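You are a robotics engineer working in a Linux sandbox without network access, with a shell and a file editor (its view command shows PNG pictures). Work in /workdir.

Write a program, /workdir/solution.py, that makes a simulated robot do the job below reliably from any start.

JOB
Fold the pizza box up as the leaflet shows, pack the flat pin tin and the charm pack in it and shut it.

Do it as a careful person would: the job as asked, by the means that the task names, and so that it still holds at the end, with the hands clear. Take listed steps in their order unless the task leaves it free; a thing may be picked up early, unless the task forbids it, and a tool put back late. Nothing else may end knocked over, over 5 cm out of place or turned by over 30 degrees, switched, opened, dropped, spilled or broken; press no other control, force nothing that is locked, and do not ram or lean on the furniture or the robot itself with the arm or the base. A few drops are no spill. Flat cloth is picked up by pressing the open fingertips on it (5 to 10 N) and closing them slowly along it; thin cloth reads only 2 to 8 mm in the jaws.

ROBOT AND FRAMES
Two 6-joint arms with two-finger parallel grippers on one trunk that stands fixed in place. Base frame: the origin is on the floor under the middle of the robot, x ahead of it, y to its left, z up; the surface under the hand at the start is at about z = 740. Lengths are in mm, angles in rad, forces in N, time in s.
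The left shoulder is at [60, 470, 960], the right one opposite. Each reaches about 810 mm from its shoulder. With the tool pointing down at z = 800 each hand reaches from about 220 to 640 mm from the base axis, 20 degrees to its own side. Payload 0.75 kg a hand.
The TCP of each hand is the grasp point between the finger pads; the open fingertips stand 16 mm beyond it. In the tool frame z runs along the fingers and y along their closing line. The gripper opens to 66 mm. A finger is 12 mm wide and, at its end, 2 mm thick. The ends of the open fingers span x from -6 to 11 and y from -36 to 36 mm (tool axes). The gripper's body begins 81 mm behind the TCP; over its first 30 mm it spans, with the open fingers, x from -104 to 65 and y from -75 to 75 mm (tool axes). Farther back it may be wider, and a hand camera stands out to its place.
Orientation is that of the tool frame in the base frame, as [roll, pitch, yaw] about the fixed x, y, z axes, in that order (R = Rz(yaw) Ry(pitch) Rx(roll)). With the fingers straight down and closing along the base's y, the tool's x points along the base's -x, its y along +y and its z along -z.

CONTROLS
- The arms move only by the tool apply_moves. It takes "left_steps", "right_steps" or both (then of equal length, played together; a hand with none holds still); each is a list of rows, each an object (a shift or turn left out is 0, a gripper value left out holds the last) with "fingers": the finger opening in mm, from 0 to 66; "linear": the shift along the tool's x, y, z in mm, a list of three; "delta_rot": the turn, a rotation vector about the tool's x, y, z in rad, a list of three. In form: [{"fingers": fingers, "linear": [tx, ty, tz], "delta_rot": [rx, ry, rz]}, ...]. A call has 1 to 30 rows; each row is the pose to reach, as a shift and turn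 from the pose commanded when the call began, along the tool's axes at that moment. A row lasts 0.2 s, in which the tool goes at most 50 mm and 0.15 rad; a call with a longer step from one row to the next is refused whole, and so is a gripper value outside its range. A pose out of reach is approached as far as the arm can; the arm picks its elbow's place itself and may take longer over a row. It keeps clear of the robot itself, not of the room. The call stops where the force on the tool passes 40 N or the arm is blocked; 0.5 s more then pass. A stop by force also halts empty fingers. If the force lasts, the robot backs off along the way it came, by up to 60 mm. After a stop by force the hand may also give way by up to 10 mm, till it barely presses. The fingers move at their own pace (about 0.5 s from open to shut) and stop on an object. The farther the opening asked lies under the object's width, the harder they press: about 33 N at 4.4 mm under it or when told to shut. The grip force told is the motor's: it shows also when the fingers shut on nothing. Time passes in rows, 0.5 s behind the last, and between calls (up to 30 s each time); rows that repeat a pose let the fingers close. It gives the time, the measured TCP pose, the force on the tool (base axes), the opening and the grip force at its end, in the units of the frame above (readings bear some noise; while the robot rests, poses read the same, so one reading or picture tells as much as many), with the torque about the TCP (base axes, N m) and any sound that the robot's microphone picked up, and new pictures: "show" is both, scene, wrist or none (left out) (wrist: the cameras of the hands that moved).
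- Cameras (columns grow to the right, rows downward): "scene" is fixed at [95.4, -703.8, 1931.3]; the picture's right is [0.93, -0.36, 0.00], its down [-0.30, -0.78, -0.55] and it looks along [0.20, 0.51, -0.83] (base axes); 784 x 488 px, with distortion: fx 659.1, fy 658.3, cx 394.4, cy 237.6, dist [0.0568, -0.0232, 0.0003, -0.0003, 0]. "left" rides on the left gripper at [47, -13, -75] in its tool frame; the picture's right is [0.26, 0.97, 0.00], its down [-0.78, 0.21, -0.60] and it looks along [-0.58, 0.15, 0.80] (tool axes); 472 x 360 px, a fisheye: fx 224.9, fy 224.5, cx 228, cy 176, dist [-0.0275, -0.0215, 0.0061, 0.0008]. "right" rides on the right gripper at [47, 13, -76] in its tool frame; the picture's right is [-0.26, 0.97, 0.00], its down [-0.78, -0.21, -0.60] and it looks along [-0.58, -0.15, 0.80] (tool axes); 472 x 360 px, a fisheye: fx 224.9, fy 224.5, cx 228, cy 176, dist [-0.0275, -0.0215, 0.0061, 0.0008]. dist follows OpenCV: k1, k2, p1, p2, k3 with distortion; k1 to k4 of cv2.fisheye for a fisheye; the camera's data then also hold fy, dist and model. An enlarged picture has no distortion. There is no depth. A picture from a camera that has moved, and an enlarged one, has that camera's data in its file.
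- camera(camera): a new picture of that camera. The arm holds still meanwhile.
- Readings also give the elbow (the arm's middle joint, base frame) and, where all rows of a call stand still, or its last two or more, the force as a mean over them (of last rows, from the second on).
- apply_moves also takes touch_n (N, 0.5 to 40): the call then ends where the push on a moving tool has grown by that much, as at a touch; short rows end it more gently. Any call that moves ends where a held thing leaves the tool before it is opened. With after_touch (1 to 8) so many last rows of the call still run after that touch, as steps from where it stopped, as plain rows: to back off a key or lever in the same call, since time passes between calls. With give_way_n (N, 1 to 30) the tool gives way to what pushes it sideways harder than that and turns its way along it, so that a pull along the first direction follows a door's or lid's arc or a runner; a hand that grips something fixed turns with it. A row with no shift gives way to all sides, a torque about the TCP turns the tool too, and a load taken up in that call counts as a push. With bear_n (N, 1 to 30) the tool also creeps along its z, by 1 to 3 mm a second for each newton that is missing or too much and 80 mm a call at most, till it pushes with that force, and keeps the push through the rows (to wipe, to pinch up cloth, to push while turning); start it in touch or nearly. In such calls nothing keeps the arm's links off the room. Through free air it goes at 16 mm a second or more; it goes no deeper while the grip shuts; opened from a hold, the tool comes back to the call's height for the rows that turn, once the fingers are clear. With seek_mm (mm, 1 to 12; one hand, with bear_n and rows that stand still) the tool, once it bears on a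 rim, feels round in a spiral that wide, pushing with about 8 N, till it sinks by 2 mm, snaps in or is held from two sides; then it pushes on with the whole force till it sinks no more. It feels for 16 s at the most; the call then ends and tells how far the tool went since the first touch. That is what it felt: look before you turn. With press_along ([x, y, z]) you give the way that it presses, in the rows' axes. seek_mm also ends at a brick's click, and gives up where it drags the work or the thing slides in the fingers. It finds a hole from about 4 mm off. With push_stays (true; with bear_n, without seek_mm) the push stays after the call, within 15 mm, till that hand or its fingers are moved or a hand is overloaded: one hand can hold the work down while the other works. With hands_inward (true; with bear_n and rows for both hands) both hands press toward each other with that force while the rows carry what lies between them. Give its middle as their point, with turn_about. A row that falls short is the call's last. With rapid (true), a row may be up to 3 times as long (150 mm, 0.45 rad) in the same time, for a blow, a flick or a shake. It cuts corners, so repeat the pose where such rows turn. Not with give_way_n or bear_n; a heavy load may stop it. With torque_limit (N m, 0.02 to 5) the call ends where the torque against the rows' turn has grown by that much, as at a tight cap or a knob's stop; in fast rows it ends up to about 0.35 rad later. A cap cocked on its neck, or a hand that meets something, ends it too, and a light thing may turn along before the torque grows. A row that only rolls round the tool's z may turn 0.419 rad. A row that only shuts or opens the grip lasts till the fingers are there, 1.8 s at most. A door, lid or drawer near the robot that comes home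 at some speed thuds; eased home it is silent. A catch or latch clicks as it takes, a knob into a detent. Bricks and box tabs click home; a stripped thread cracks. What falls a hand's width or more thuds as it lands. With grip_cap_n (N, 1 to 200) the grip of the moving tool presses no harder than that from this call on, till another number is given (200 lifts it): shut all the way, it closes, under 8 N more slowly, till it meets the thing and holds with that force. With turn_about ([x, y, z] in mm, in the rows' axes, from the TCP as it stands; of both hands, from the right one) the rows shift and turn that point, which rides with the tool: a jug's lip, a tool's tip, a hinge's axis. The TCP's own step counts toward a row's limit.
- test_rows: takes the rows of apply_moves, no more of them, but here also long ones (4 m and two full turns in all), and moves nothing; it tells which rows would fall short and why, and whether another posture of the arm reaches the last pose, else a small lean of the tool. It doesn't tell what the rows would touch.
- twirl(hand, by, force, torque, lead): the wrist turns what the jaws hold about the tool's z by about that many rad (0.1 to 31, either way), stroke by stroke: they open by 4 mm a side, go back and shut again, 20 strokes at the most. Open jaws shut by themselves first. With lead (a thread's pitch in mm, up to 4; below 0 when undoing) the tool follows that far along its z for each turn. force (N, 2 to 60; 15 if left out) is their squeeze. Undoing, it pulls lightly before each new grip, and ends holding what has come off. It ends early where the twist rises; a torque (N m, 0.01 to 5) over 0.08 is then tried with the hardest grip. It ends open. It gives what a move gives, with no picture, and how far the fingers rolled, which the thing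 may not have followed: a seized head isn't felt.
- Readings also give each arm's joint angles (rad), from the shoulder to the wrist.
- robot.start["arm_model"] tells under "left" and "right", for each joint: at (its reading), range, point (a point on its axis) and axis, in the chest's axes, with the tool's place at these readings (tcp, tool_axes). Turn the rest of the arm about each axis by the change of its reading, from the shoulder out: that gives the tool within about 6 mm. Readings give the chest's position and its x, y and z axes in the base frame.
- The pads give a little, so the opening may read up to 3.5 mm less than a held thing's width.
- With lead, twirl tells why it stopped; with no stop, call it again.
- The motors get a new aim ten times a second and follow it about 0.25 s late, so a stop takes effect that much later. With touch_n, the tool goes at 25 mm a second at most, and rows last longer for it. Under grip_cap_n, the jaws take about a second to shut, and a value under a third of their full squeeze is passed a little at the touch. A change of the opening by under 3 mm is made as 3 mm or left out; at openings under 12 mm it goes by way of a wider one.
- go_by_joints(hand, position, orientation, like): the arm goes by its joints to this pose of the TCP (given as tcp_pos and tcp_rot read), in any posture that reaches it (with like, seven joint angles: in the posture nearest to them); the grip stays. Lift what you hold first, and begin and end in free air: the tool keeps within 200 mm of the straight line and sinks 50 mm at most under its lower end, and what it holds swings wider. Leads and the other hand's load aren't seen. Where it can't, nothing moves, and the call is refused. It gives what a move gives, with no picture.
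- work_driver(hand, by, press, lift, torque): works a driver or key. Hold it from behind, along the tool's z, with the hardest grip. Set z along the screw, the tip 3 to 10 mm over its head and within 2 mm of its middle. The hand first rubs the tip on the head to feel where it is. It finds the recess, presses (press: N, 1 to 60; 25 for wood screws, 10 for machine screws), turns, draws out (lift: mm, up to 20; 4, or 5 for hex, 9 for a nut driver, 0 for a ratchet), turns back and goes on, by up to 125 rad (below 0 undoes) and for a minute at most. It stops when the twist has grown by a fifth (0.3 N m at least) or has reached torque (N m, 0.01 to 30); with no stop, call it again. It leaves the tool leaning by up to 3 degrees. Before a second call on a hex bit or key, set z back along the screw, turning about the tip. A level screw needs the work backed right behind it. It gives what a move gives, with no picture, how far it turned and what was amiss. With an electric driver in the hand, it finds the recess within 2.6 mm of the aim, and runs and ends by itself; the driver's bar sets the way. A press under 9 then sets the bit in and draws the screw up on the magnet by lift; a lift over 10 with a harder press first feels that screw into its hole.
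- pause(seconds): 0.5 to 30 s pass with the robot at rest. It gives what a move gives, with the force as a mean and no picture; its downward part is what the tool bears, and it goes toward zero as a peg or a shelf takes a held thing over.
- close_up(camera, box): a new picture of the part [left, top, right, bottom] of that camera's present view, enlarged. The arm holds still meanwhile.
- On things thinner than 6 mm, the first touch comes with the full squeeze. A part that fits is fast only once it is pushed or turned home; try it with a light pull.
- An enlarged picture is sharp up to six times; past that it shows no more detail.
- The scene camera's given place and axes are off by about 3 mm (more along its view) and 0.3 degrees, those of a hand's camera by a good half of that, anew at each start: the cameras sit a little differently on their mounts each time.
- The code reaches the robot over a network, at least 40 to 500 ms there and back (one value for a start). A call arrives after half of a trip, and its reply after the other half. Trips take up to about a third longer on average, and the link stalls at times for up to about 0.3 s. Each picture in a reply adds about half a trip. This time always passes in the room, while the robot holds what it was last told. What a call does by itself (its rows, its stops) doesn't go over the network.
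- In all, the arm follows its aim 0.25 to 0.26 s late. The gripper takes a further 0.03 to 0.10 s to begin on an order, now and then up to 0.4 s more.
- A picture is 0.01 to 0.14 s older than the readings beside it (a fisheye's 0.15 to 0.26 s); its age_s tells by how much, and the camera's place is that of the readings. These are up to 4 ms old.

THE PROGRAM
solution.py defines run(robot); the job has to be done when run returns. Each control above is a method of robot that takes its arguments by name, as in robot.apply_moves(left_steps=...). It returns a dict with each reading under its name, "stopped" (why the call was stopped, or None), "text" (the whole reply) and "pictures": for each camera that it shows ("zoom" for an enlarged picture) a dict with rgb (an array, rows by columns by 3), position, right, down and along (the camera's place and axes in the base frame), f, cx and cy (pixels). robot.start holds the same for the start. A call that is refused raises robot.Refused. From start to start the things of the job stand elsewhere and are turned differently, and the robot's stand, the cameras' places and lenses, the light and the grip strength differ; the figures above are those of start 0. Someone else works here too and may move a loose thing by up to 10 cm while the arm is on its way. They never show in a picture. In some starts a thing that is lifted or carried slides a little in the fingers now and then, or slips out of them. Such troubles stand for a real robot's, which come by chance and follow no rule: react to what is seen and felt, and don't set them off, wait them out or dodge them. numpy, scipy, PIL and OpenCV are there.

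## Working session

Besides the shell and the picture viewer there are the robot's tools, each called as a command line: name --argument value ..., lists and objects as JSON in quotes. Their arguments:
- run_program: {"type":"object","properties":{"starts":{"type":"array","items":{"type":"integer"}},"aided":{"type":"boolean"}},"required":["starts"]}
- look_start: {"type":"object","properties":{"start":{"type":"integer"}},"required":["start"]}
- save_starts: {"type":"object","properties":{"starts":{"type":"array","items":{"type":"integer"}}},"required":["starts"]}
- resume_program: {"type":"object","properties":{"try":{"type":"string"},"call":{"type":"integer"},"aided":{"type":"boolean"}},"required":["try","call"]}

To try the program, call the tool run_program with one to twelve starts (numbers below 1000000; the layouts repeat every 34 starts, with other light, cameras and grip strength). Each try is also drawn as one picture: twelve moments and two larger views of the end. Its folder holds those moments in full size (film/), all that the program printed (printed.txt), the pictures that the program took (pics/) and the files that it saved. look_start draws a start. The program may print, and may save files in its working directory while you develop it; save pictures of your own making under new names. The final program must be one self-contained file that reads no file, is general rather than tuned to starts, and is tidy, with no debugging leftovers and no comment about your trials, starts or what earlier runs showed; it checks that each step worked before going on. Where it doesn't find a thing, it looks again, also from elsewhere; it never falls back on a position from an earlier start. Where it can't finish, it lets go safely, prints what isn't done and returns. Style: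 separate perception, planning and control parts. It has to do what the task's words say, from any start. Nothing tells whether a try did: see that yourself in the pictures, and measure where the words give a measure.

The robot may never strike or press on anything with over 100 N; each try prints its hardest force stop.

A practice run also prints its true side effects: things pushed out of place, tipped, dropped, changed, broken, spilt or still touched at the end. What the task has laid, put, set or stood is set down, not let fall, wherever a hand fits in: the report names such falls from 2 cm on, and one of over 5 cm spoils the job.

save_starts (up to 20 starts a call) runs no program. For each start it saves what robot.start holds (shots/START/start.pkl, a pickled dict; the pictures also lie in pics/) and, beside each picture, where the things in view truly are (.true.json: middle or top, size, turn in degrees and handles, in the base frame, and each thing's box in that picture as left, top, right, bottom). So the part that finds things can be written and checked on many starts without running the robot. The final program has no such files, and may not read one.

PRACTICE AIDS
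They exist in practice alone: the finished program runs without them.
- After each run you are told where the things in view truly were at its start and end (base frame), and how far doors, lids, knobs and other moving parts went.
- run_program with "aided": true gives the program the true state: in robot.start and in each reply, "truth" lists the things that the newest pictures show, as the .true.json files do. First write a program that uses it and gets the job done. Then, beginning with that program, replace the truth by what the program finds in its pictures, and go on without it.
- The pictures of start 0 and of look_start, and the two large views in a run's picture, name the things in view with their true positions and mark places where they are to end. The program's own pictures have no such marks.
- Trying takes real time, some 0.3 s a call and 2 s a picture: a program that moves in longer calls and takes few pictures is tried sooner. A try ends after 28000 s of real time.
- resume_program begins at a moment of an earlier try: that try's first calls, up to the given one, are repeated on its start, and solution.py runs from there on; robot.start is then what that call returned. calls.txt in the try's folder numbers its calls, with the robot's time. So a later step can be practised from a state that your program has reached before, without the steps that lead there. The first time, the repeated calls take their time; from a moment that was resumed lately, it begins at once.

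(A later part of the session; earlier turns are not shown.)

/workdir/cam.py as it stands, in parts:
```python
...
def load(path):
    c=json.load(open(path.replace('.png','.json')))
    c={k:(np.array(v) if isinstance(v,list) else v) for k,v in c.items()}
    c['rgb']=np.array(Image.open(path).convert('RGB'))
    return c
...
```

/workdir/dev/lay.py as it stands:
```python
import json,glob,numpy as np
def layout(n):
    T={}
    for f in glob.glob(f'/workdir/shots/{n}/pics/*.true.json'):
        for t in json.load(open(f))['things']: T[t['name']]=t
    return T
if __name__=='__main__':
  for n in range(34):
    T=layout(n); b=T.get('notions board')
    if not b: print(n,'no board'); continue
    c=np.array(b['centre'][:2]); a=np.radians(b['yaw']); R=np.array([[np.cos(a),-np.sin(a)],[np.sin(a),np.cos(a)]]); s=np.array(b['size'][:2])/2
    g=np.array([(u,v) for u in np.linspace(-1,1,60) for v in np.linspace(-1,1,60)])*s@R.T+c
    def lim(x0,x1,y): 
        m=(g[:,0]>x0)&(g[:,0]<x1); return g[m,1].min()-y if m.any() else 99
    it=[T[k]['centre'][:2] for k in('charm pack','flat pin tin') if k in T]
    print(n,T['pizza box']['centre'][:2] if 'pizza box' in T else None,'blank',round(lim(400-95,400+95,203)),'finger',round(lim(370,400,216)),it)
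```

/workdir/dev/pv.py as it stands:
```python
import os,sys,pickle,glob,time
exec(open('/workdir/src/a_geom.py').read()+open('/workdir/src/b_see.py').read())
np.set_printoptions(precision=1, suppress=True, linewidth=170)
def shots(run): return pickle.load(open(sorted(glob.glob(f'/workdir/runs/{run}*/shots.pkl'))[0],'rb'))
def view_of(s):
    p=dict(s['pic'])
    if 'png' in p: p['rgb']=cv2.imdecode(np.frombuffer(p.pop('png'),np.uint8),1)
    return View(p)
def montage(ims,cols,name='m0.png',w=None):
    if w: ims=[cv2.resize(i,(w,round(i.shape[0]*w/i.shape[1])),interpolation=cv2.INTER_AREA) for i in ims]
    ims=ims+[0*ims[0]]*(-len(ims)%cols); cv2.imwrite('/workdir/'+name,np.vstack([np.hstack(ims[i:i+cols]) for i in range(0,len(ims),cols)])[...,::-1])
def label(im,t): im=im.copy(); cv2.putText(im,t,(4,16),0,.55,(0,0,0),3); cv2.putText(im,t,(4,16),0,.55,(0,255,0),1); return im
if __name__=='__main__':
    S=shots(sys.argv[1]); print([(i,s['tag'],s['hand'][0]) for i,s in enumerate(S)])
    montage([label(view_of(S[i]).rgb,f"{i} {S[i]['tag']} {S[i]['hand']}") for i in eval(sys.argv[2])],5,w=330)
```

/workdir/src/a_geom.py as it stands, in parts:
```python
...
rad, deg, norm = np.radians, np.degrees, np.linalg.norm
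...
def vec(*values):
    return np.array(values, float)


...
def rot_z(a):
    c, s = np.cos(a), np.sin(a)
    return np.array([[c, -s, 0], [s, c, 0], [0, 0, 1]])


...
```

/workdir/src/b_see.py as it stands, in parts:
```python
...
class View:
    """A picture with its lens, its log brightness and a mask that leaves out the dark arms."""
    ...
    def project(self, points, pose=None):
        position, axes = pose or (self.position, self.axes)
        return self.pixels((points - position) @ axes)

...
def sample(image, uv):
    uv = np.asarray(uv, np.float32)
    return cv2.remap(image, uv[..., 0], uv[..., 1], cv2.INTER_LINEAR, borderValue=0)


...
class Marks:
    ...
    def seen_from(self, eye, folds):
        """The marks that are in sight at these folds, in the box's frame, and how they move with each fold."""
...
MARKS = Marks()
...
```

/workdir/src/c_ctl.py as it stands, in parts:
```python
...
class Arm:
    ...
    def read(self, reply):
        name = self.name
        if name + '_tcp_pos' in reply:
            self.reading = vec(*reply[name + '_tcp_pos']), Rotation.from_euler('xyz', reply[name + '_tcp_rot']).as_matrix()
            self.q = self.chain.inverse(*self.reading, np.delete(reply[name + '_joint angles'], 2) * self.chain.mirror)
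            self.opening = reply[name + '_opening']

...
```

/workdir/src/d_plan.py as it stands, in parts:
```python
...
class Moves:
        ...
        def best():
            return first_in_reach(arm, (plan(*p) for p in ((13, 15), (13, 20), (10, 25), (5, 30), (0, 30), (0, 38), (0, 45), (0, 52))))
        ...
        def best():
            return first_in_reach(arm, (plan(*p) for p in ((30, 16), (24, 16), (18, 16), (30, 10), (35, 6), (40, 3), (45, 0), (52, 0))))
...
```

```bash
cd /workdir && ls -d runs/07* runs/08* | tr '\n' ' '; for r in 082_start4 082_start30; do echo == $r; python3 dev/ev.py $r | cut -c1-150; done
```

```text
runs/070_start22 runs/071_start22 runs/072_start22 runs/073_start22 runs/074_start22 runs/075_start22 runs/076_start22 runs/077_start22 runs/078_start22 runs/079_start22 runs/080_start22 runs/081_start30 runs/081_start4 runs/081_start8 runs/082_start30 runs/082_start4 runs/082_start8 runs/083_start8 runs/084_start8 == 082_start4
 8 drag    r n282 q0.62 [ 0.1 -0.1 -0. ]->[ 0.5 -0.1  0.1] 
 9 drag    r n307 q0.64 [-8.9 -4.6  0.9]->[0.1 0.5 0. ] 
10 hold    r n158 q0.65 [0.3 0.3 0.1]->[ 0.8 -1.   0.1] 
11 lift_edgl n294 q0.84 [-0.3 -1.7  0.1]->[ 0.3 -1.6  0. ] 
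12 release r n168 q0.69 [-0.6 -2.  -0. ]->[-0.1 -0.7 -0.2] 
13 drag    r n284 q0.51 [-0.3 -0.5 -0.3]->[ 0.   0.2 -0.1] 
14 drag    r n305 q0.55 [-1.9 -0.2  0.7]->[-0.   0.4 -0. ] 
15 hold    l n238 q0.81 [0.1 0.2 0.1]->[ 0.3 -0.5  0.2] 
16 sweep   r n207 q0.63 [ 0.3 -0.6  0.1]->[-0.6 -0.4  0. ] 
17 sweep   r n188 q0.66 [4.7 1.3 2.1]->[ 0.1 -0.6  0.3] back ear+:-3.9/4.0
18 hold    l n205 q0.77 [-0.2 -0.9  0.4]->[-0.6 -1.   0.3] back ear+:-3.9/4.0
19 tip_baser n186 q0.74 [-0.9 -0.2  0.2]->[-0.5 -0.2  0.2] back ear+:-3.9/4.0
20 release l n224 q0.85 [ 0.4 -0.9  0.4]->[ 0.  -0.8  0.4] back ear+:-3.9/4.0
21 hold    l n208 q0.65 [ 0.  -0.8  0.4]->[-0.  -0.1  0.1] back ear+:-3.9/4.0
22 sweep   r n234 q0.81 [-0.8  0.4  0.1]->[ 1. -0. -0.] back ear+:-3.9/4.0
23 sweep   r n222 q0.71 [-2.2 -0.6 -1. ]->[-0.1 -0.1 -0.1] back ear+:-4.0/4.0
24 turn_earr n250 q0.74 [ 0.1 -0.   0.1]->[-0.2 -0.8  0.1] 
25 turn_earr n288 q0.72 [-0.2 -0.8  0.1]->[-1.3 -0.1  0.1] 
26 turn_earr n359 q0.67 [-1.5 -0.1 -0.1]->[-0.3 -0.2  0.2] 
27 turn_earr n302 q0.67 [-0.3 -0.1  0.2]->[-0.  -0.  -0.1] 
28 hold    r n177 q0.79 [-0.3  0.2  0. ]->[-0.8  0.8  0.2] 
29 turn_earl n251 q0.70 [-1.   0.3  0.1]->[-0.6  0.7 -0.1] 
30 turn_earl n300 q0.71 [-0.8  0.7 -0.1]->[ 0.1 -0.1 -0.2] 
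31 turn_earl n314 q0.76 [ 0.1 -0.1 -0.2]->[-0.3 -0.8 -0.1] 
32 turn_earl n313 q0.73 [-0.2 -1.  -0.1]->[ 0.5 -1.1 -0.2] 
33 release r n193 q0.84 [ 0.5 -1.2 -0.2]->[ 0.4  0.5 -0.1] 
34 hold    l n231 q0.83 [ 0.4  0.5 -0.1]->[-0.1  0.  -0.2] 
35 tip_baser n263 q0.78 [-0.3  0.5 -0.1]->[0.9 0.6 0.1] 
36 release l n267 q0.78 [2.9 1.2 0.6]->[ 0.6  0.3 -0. ] 
37 hold    r n183 q0.84 [0.7 0.  0.1]->[-0.9  0.5 -0. ] 
38 sweep   l n258 q0.73 [-1.9 -0.4 -0. ]->[-1.   0.9 -0.1] 
39 sweep   l n255 q0.76 [ 0.6 -0.2 -1. ]->[ 0.5  0.8 -0.1] 
40 roll_ovel n249 q0.68 [ 0.6  0.6 -0.3]->[ 0.  -1.3 -0. ] 
41 latch   l n394 q0.68 [ 1.6 -4.  -0.3]->[-0.5 -2.5 -0.1] side+:-3.9/1.5 front ear+:-3.8/2.0 front wall:-4.3/1.4
42 press_wal n290 q0.71 [-0.5 -2.5 -0.1]->[-1.5  0.5 -0.3] front ear+:-4.1/1.8
43 press_wal n323 q0.76 [-1.8  0.6 -0.4]->[-0.   1.2  0.1] front ear+:-4.4/1.6
44 drag    r n283 q0.70 [-0.   1.1  0.1]->[-0.2  0.1  0. ] front ear+:-4.3/1.7
45 drag    r n293 q0.75 [-0.   5.9  0.5]->[ 0.1  1.4 -0.1] front ear+:-4.3/1.7
46 recover r n491 q0.65 [ 0.   1.4 -0.1]->[0.7 1.5 0. ] front ear+:-4.3/1.9
47 hold    l n272 q0.82 [0.7 1.4 0. ]->[-0.4 -0.1  0. ] 
48 lift_edgr n145 q0.44 [-0.5  0.6  0. ]->[-0.5  2.   0.2] 
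49 lift    r n137 q0.68 [-0.5  1.5  0.2]->[-0.   2.7  0.4] 
50 twist   r n423 q0.42 [-0.   2.8  0.4]->[-0.4  3.   0.3] 
51 twist   r n334 q0.58 [-0.3  3.1  0.4]->[ 0.5  3.  -0.3] 
52 twist   r n283 q0.63 [ 0.5  3.  -0.3]->[ 0.3  2.1 -0.1] 
53 twist   r n370 q0.61 [ 0.3  2.3 -0.1]->[ 0.8  1.8 -0.1] wing+:-5.5/1.4
54 twist   r n306 q0.54 [ 0.8  1.8 -0.1]->[-0.3  3.  -0.2] wing+:-5.2/1.5
55 twist   r n244 q0.68 [-0.3  3.1 -0.4]->[0.7 2.7 0.1] wing+:-5.0/2.1
56 sweep   r n307 q0.64 [0.7 2.7 0.1]->[ 0.4  0.7 -0.2] 
57 sweep   r n279 q0.61 [4.7 2.1 3.2]->[ 1.3 -0.6  0. ] 
58 sweep   r n433 q0.77 [ 1.2 -0.6 -0. ]->[ 0.9  0.4 -0.1] 
59 sweep   r n432 q0.75 [-3.  -0.4 -3.3]->[ 1.   0.2 -0.2] 
60 hold    l n278 q0.86 [ 1.2  0.1 -0.2]->[ 0.2  0.7 -0.1] 
61 raise_lir n346 q0.55 [ 0.5 -3.4  0.1]->[-0.9 -1.9 -0.5] 
62 raise_lir n 32 q0.66 [-0.9 -2.  -0.4]->[-0.9 -2.  -0.4] 
63 find    l n220 q0.76 [-0.9 -2.  -0.4]->[ 0.1  0.9 -0.1] front ear-:-4.0/1.3 front ear+:-3.8/1.5
64 find    l n219 q0.78 [ 0.1  0.9 -0.1]->[ 0.2  0.9 -0.1] front ear-:-3.8/1.3 front ear+:-4.4/0.9
65 recover r n469 q0.28 [ -1.  -10.4   1.5]->[ -1.  -10.4   1.5] front ear-:-3.8/1.4 front ear+:-4.4/1.1 back wall:-3.6/1.3 lid:-4.6/1.4
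66 find    l n546 q0.51 [ -1.  -10.4   1.5]->[-0.5 -4.9  0.8] front ear-:-4.1/1.5 front ear+:-3.9/1.3 lid:-4.4/1.4
67 find    l n548 q0.66 [-0.5 -4.9  0.8]->[-0.6 -2.7  0.3] front ear-:-4.1/1.6 front ear+:-3.9/1.5 front wall:-3.7/0.9 lid:-4.5/1.4
68 recover r n457 q0.52 [-0.6 -2.6  0.3]->[-0.  -2.3  0.2] front ear-:-4.2/1.8 front ear+:-3.8/1.6 front wall:-3.6/1.1 lid:-4.3/1.3
69 find    l n537 q0.67 [-0.  -2.3  0.2]->[-0.1 -1.5  0.1] front ear-:-4.2/1.9 front ear+:-3.8/1.8 front wall:-3.8/0.9 lid:-4.4/1.3
70 find    l n537 q0.67 [-0.1 -1.5  0.1]->[-0.1 -1.   0. ] front ear-:-4.2/2.0 front ear+:-3.8/1.9 front wall:-3.8/0.9 lid:-4.3/1.3 flap:-3.8/1.9
71 recover r n366 q0.77 [-0.1 -1.2 -0. ]->[-0.1 -1.5  0. ] front ear-:-4.1/2.1 front ear+:-3.8/2.0 front wall:-3.6/1.1 lid:-3.7/1.2
72 find    l n539 q0.78 [-0.1 -1.5  0. ]->[ 0.2 -1.3 -0. ] front ear-:-4.1/2.3 front ear+:-3.8/2.1 lid:-3.6/1.2
73 find    l n539 q0.79 [ 0.2 -1.3 -0. ]->[ 0.2 -1.2 -0.1] front ear-:-4.1/2.4 front ear+:-3.8/2.3
74 recover r n374 q0.26 [ -0.3 -11.9   0.2]->[ -0.3 -11.9   0.2] front ear-:-4.1/2.5 front ear+:-3.8/2.4 lid:-4.6/1.3 flap:-6.0/1.6
75 find    l n543 q0.73 [ -0.3 -11.9   0.2]->[-0.1 -5.3  0. ] front ear-:-4.1/2.6 front ear+:-3.9/2.5 front wall:-4.8/1.1 lid:-4.5/1.2 flap:-6.0/1.7
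time 0.2586154587128583
== 082_start30
 8 drag    r n275 q0.72 [ 0.1 -0.1 -0. ]->[ 0.5 -0.7 -0. ] 
 9 drag    r n319 q0.81 [  4.9 -14.9  -2. ]->[ 1.2 -0.4 -0.1] 
10 drag    r n275 q0.76 [-0.1  0.1  0. ]->[ 0.3 -0.2 -0.1] 
11 drag    r n308 q0.81 [ 0.6 -2.2 -1.3]->[ 0.6 -0.8 -0.3] 
12 hold    r n158 q0.69 [ 1.  -0.6 -0. ]->[-0.2 -0.9  0.1] 
13 lift_edgl n300 q0.68 [-0.5 -1.2  0. ]->[ 0.3  0.  -0. ] 
14 release r n164 q0.92 [-1.4 -1.3  0.2]->[-0.3 -0.8  0. ] 
15 hold    l n236 q0.74 [-0.3 -0.8  0. ]->[-0.7  0.2 -0.1] 
16 sweep   r n198 q0.78 [-0.7  0.9 -0. ]->[-0.4  0.5  0.1] 
17 sweep   r n188 q0.80 [3.7 1.9 1.9]->[0.4 0.9 0.4] back ear+:-3.9/4.0
18 hold    l n198 q0.75 [0.2 0.9 0.3]->[0.1 1.6 0.2] back ear+:-3.9/4.0
19 tip_baser n172 q0.74 [-0.1  1.7  0.1]->[-0.1  1.   0.1] back ear+:-3.9/4.0
20 release l n224 q0.78 [1.8 0.3 0.1]->[0.1 0.7 0.2] back ear+:-3.9/4.0
21 hold    l n208 q0.70 [0.2 0.8 0.2]->[0.5 0.7 0.2] back ear+:-3.9/4.0
22 sweep   r n238 q0.68 [0.4 0.5 0.2]->[1.4 0.3 0.1] back ear+:-3.9/4.0
23 sweep   r n210 q0.72 [-3.8 -0.7 -1.7]->[ 0.3  0.5 -0.4] back ear+:-4.0/4.0
24 turn_earr n257 q0.78 [ 0.4  0.5 -0.2]->[ 0.5 -0.   0.2] 
25 turn_earr n281 q0.75 [0.4 0.  0.2]->[-0.2  0.5  0.4] 
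26 turn_earr n347 q0.72 [-0.3  0.5  0.2]->[-0.4  1.1  0.2] 
27 turn_earr n293 q0.76 [-0.2  1.2  0.2]->[ 0.6  0.8 -0.1] 
28 hold    r n171 q0.85 [ 0.7  0.1 -0.2]->[-0.2  1.  -0.1] 
29 turn_earl n276 q0.72 [-0.6  0.7  0.1]->[-0.3  1.2 -0. ] 
30 turn_earl n283 q0.81 [-0.6  1.1 -0. ]->[0.6 0.4 0.1] 
31 turn_earl n347 q0.71 [0.6 0.4 0.1]->[0.  0.  0.2] 
32 turn_earl n333 q0.80 [ 0.  -0.   0.2]->[0.3 0.1 0.2] 
33 release r n187 q0.81 [ 0.2 -0.1 -0.1]->[-0.2  1.3 -0.2] 
34 hold    l n233 q0.86 [-0.2  1.3 -0.2]->[-0.3  1.2 -0.2] 
35 tip_baser n257 q0.78 [-0.6  1.6 -0.1]->[ 0.2  1.8 -0. ] 
36 release l n271 q0.80 [2.3 3.3 0.9]->[ 0.8  0.7 -0. ] 
37 hold    r n182 q0.77 [ 0.8  0.7 -0. ]->[0.4 1.9 0.1] 
38 sweep   l n214 q0.81 [-1.1  0.3  0.1]->[-1.   1.3 -0. ] 
39 sweep   l n205 q0.86 [ 1.6 -0.4 -1.3]->[ 0.5  0.2 -0.2] 
40 roll_ovel n258 q0.69 [ 0.5  0.1 -0.2]->[ 0.3 -0.2 -0.1] 
41 latch   l n353 q0.72 [ 0.  -1.1  1.5]->[0.9 3.1 0.1] front wall:-7.4/1.7 wall top:-3.9/3.7
42 drag    r n277 q0.60 [ 0.5  2.8 -0. ]->[ 0.9  2.2 -0.2] front wall:-7.6/1.2
43 drag    r n328 q0.57 [-1.4 -1.7  0.7]->[ 0.9  1.1 -0.2] front wall:-6.9/1.2
44 hold    r n173 q0.77 [ 0.9  1.3 -0.3]->[ 0.2  1.3 -0.1] front wall:-7.0/1.4
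45 roll_ovel n197 q0.69 [-1.8  0.6 -0.1]->[-1.3 -0.9 -0.2] front wall:-3.9/1.0
46 recover r n500 q0.80 [-2.   0.6  0.3]->[0.2 2.1 0. ] front wall:-4.6/1.7
47 hold    r n180 q0.80 [ 0.1  2.  -0.1]->[-0.3  1.2 -0.1] front wall:-4.5/1.8
48 roll_ovel n146 q0.82 [-1.8 -0.5 -0.1]->[-1.2 -1.  -0.2] 
49 latch   l n377 q0.76 [ -4.4 -11.   -3. ]->[-0.3 -1.6 -0.6] side-:-4.0/1.3 inner wall:-6.4/2.6
50 drag    r n272 q0.66 [-0.7 -1.9 -0.7]->[ 0.2 -0.1 -0.5] wall top:3.6/2.3 inner wall:-5.8/2.2
51 drag    r n305 q0.65 [-0.7 -1.4 -1. ]->[ 0.8  0.5 -0.3] wall top:3.7/2.3 inner wall:-5.6/2.2
52 hold    r n178 q0.74 [ 0.7  0.7 -0.4]->[ 0.2  0.9 -0.2] wall top:3.8/2.3 inner wall:-5.4/2.3
53 roll_ovel n157 q0.87 [-1.6 -0.3 -0.1]->[-1.   0.3 -0.1] wall top:3.8/2.3 inner wall:-5.1/2.4
54 recover r n521 q0.73 [-3.4  1.5  0.5]->[-1.8  1.5  0.3] wall top:5.2/2.3 inner wall:-4.3/2.4
time 0.20818729096270622
```

```bash
cd /workdir && cat > dev/g1.py <<'EOF'
exec(open('/workdir/dev/pv.py').read().split("if __name__")[0]); exec(open('/workdir/dev/lay.py').read().split("if __name__")[0])
from scipy.signal import fftconvolve
class Plan:
    STEP=2.
    def __init__(self, view, pose, height, low=(150,-600), high=(750,500)):
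        self.low=vec(*low); self.eye=(pose or (view.position,))[0]; self.height=height
        x,y=np.mgrid[low[0]:high[0]:self.STEP, low[1]:high[1]:self.STEP]
        uv=view.project(np.dstack([x,y,0*x+height]),pose)
        self.rgb,self.light=sample(view.rgb,uv),sample(view.light,uv); self.clear=cv2.erode(sample(view.clear,uv),np.ones((5,5)))
        g=cv2.GaussianBlur(self.light,(0,0),.8); gx,gy=np.gradient(g); g=gx+1j*gy
        self.edges=np.tanh(np.abs(g)/.015)*np.exp(2j*np.angle(g))*self.clear
    def match(self,points,along,blur=1.5):
        r=int(np.abs(points).max()/self.STEP)+6
        T=np.zeros((2*r+1,2*r+1,2),np.float32); i=np.rint(r-points/self.STEP).astype(int); a=2*np.arctan2(along[:,1],along[:,0])
        T[i[:,0],i[:,1]]=np.c_[-np.cos(a),np.sin(a)]; T=cv2.GaussianBlur(T,(0,0),blur)
        return fftconvolve(self.edges,T@(1,1j),'same').real/len(points)
if __name__=='__main__':
  for n in range(34):
    st=pickle.load(open(f'/workdir/shots/{n}/start.pkl','rb')); T=layout(n); c=vec(*T['pizza box']['centre'][:2]); s=f'{n:2d} {c}'; t=time.time()
    for cam in ('scene','left','right'):
        v=View(st['pictures'][cam]); P=Plan(v,None,743); m=MARKS.seen_from(v.position-vec(440,-60,740),{}); best=[]
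        for yaw in rad(np.arange(-30,31,3.)):
            R=rot_z(yaw); S=P.match((m.a@R.T)[:,:2],m.along@R.T); k=np.unravel_index(S.argmax(),S.shape); best.append((S[k],P.low+vec(*k)*P.STEP,deg(yaw)))
        best.sort(key=lambda b:-b[0]); b=best[0]; o=next((x for x in best if abs(x[2]-b[2])>7 or norm(x[1]-b[1])>20))
        s+=f' | {b[0]:.2f}/{o[0]:.2f} {b[1]-c} {b[2]:.0f}'
    print(s,round(time.time()-t,1))
EOF
python3 dev/g1.py
```

```text
 0 [440. -40.] | 0.43/0.20 [ 8. -6.] 0 | 0.18/0.13 [16. -4.] -3 | 0.33/0.14 [-2. -6.] 0 3.1
 1 [440. -90.] | 0.47/0.20 [ 0. -2.] 0 | 0.18/0.14 [  6. -14.] 3 | 0.33/0.17 [10. 12.] 3 3.2
 2 [390. -90.] | 0.44/0.15 [-8. 12.] 0 | 0.20/0.13 [  2. 274.] -3 | 0.29/0.16 [-10.  16.] 3 3.3
 3 [ 390. -140.] | 0.52/0.22 [2. 2.] 0 | 0.21/0.18 [30.  2.] 3 | 0.38/0.19 [ 10. -14.] -3 3.3
 4 [490. -40.] | 0.54/0.20 [ 0. -6.] 0 | 0.17/0.16 [16.  6.] 0 | 0.19/0.16 [-188. -284.] -3 2.8
 5 [ 440. -140.] | 0.37/0.15 [-4.  2.] 0 | 0.18/0.14 [-16.  10.] 0 | 0.29/0.15 [-8. 14.] -3 2.7
 6 [390. -90.] | 0.54/0.19 [-4.  4.] 0 | 0.16/0.13 [-12. -18.] 0 | 0.32/0.17 [-10.  -2.] 0 2.9
 7 [ 440. -140.] | 0.54/0.15 [0. 0.] 0 | 0.20/0.15 [-6.  4.] -3 | 0.29/0.15 [-18. -24.] 0 2.5
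 8 [ 390. -140.] | 0.49/0.21 [-2.  8.] 0 | 0.21/0.14 [ -4. -12.] 0 | 0.36/0.16 [-2. 12.] 0 2.8
 9 [440. -90.] | 0.46/0.21 [2. 8.] 0 | 0.16/0.13 [10.  4.] 3 | 0.31/0.15 [12. -4.] 0 2.5
10 [390. -90.] | 0.48/0.19 [-2.  0.] 0 | 0.15/0.14 [  0. 322.] 0 | 0.20/0.14 [-18.  14.] 0 3.1
11 [390. -90.] | 0.39/0.13 [ 4. -4.] 0 | 0.13/0.13 [104. 320.] -18 | 0.33/0.17 [18. 20.] 0 3.2
12 [390. -40.] | 0.42/0.22 [-2.  4.] 0 | 0.12/0.12 [-64. 264.] 18 | 0.25/0.18 [-12.  20.] 3 3.3
13 [390. -90.] | 0.57/0.24 [-2.  2.] 0 | 0.17/0.13 [-8.  6.] 0 | 0.30/0.21 [-18.  26.] -3 3.3
14 [ 440. -140.] | 0.42/0.16 [0. 8.] 0 | 0.12/0.12 [-110.  502.] 0 | 0.37/0.16 [-4. -6.] 0 3.0
15 [390. -90.] | 0.30/0.15 [0. 2.] 0 | 0.14/0.13 [174. 472.] 18 | 0.22/0.14 [-16.  -4.] -6 3.1
16 [440. -90.] | 0.50/0.21 [4. 0.] 0 | 0.15/0.13 [-4. -8.] 0 | 0.30/0.16 [4. 6.] 0 3.2
17 [390. -90.] | 0.52/0.16 [0. 6.] 0 | 0.15/0.14 [ 20. -30.] 3 | 0.30/0.18 [-14.  10.] -6 3.1
18 [ 390. -140.] | 0.51/0.22 [4. 2.] 0 | 0.20/0.15 [-20. 264.] 3 | 0.42/0.15 [-14. -10.] 0 2.6
19 [ 440. -140.] | 0.52/0.23 [2. 2.] 0 | 0.15/0.13 [-24.   0.] 0 | 0.31/0.14 [-10.  20.] 0 3.0
20 [ 440. -140.] | 0.46/0.20 [ 0. -4.] 0 | 0.15/0.15 [-22.  74.] 18 | 0.30/0.15 [0. 6.] 0 3.1
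21 [ 390. -140.] | 0.49/0.17 [ 8. -4.] 0 | 0.17/0.16 [-2. 14.] -3 | 0.31/0.19 [-24.  10.] 3 3.2
22 [440. -40.] | 0.39/0.20 [2. 2.] 0 | 0.13/0.12 [114. 360.] -21 | 0.30/0.14 [ -8. -18.] -3 3.3
23 [440. -40.] | 0.37/0.16 [-2. -6.] 0 | 0.16/0.13 [-14.   8.] 0 | 0.35/0.13 [  2. -10.] -3 3.1
24 [390. -40.] | 0.48/0.25 [-2. -2.] 0 | 0.16/0.15 [ 14. 368.] 0 | 0.31/0.16 [ 2. -2.] 3 2.9
25 [ 440. -140.] | 0.59/0.16 [-4.  6.] 0 | 0.13/0.13 [ 38. 576.] 30 | 0.34/0.14 [ 4. -2.] 0 3.0
26 [440. -40.] | 0.50/0.22 [-2.  4.] 0 | 0.15/0.14 [12. -8.] 3 | 0.23/0.16 [ 12. -18.] -3 3.1
27 [390. -90.] | 0.54/0.24 [8. 2.] 0 | 0.16/0.16 [44. 10.] 3 | 0.34/0.15 [ 0. -6.] -3 3.1
28 [490. -40.] | 0.37/0.15 [-2.  4.] 0 | 0.18/0.15 [-172.  296.] -3 | 0.27/0.17 [-4.  2.] 3 3.3
29 [390. -90.] | 0.40/0.20 [  2. -12.] 0 | 0.19/0.15 [12.  4.] 3 | 0.24/0.15 [ 10. -10.] 3 3.2
30 [390.  10.] | 0.35/0.17 [-6.  6.] 0 | 0.16/0.14 [  0. 296.] 6 | 0.31/0.17 [ -4. -10.] 0 3.3
31 [440. -40.] | 0.47/0.19 [2. 6.] 0 | 0.17/0.10 [-10. -12.] -3 | 0.33/0.15 [-8. -6.] 0 3.3
32 [390. -90.] | 0.43/0.16 [ 0. -2.] 0 | 0.14/0.13 [224. 392.] 15 | 0.40/0.18 [ -8. -16.] 0 3.2
33 [390. -90.] | 0.50/0.23 [-10. -10.] 0 | 0.14/0.13 [ 12. -16.] 3 | 0.33/0.17 [  6. -18.] -3 3.2
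```

```bash
cd /workdir && cat > /tmp/v.py <<'EOF'
exec(open('/workdir/dev/pv.py').read().split("if __name__")[0])
ims=[]
for r in ('080','082_start4','082_start8','082_start30'):
    S=shots(r); I=[i for i,s in enumerate(S) if s['tag']=='find']; print(r,I)
    I={'080':I[:1]+I[2:],'082_start4':[I[0],I[3],I[4]]}.get(r,I[:1])
    ims+=[label(view_of(S[i]).rgb,f"{r} {i}") for i in I]
montage(ims[:16],4,w=400)
EOF
python3 /tmp/v.py
```

```text
080 [33, 34, 35, 36, 37, 38, 39, 40]
082_start4 [6, 7, 63, 64, 66, 67, 69, 70, 72, 73, 75]
082_start8 [6, 7]Traceback (most recent call last):
  File "/tmp/v.py", line 5, in <module>
    I={'080':I[:1]+I[2:],'082_start4':[I[0],I[3],I[4]]}.get(r,I[:1])
                                            ~^^^
IndexError: list index out of range
```

View /workdir/m0.png

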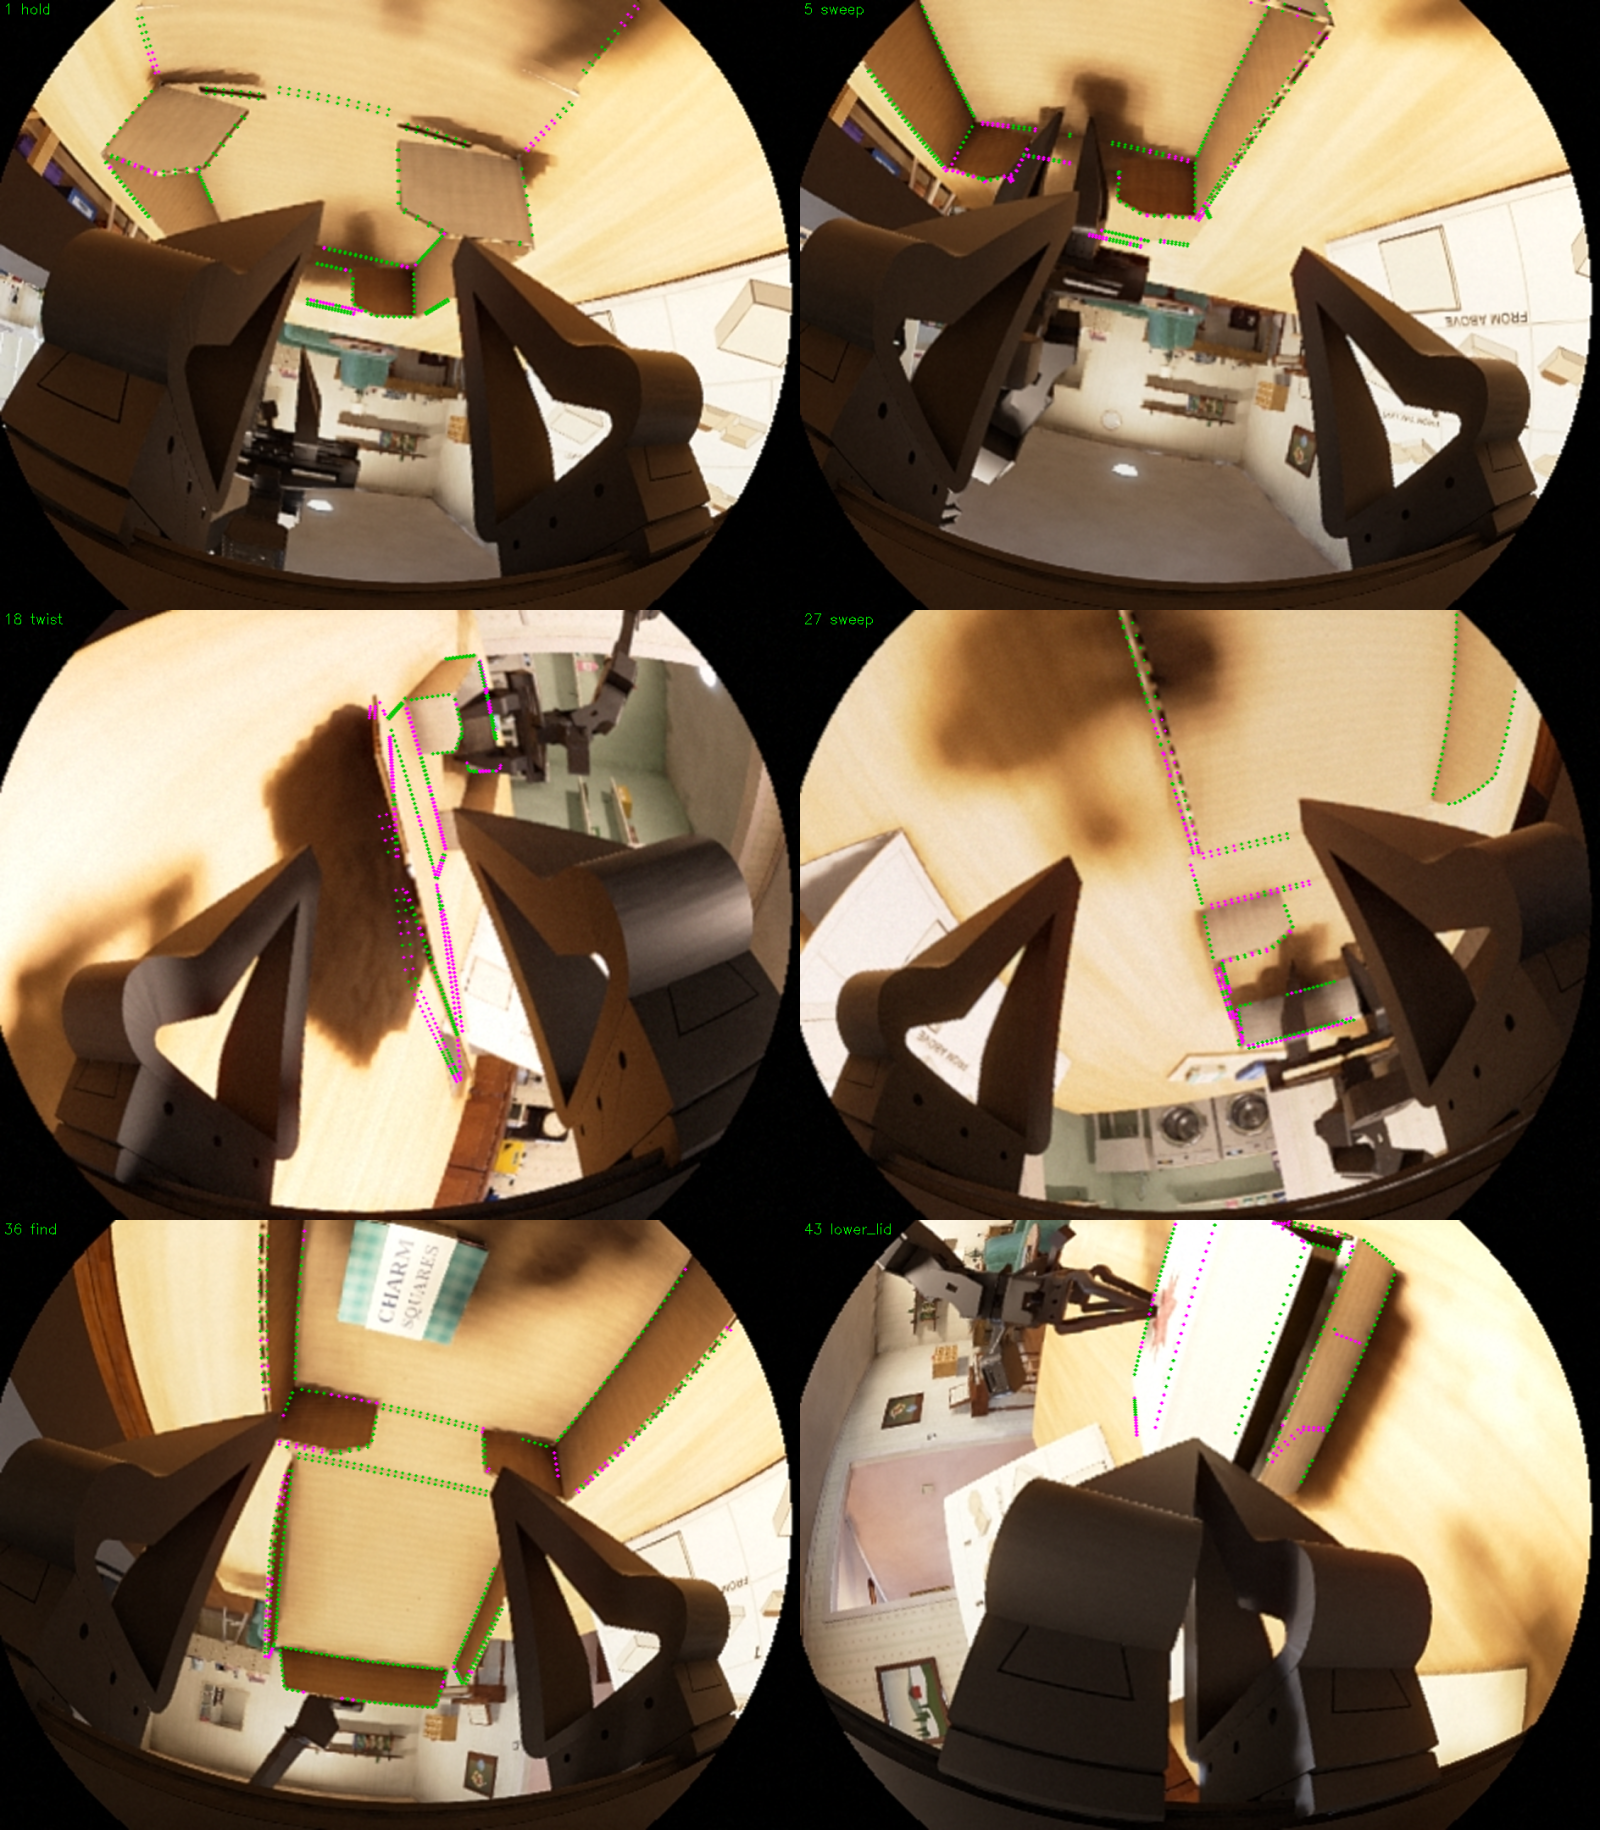

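```bash
cd /workdir && cat > /tmp/v.py <<'EOF'
exec(open('/workdir/dev/pv.py').read().split("if __name__")[0])
ims=[]
for r,I in (('080',(33,35,39,40)),('082_start4',(6,66)),('082_start8',(6,)),('082_start30',(6,))):
    S=shots(r); ims+=[label(view_of(S[i]).rgb,f"{r} {i}") for i in I]
montage(ims,4,w=380)
EOF
python3 /tmp/v.py
```

```text
(no output)
```

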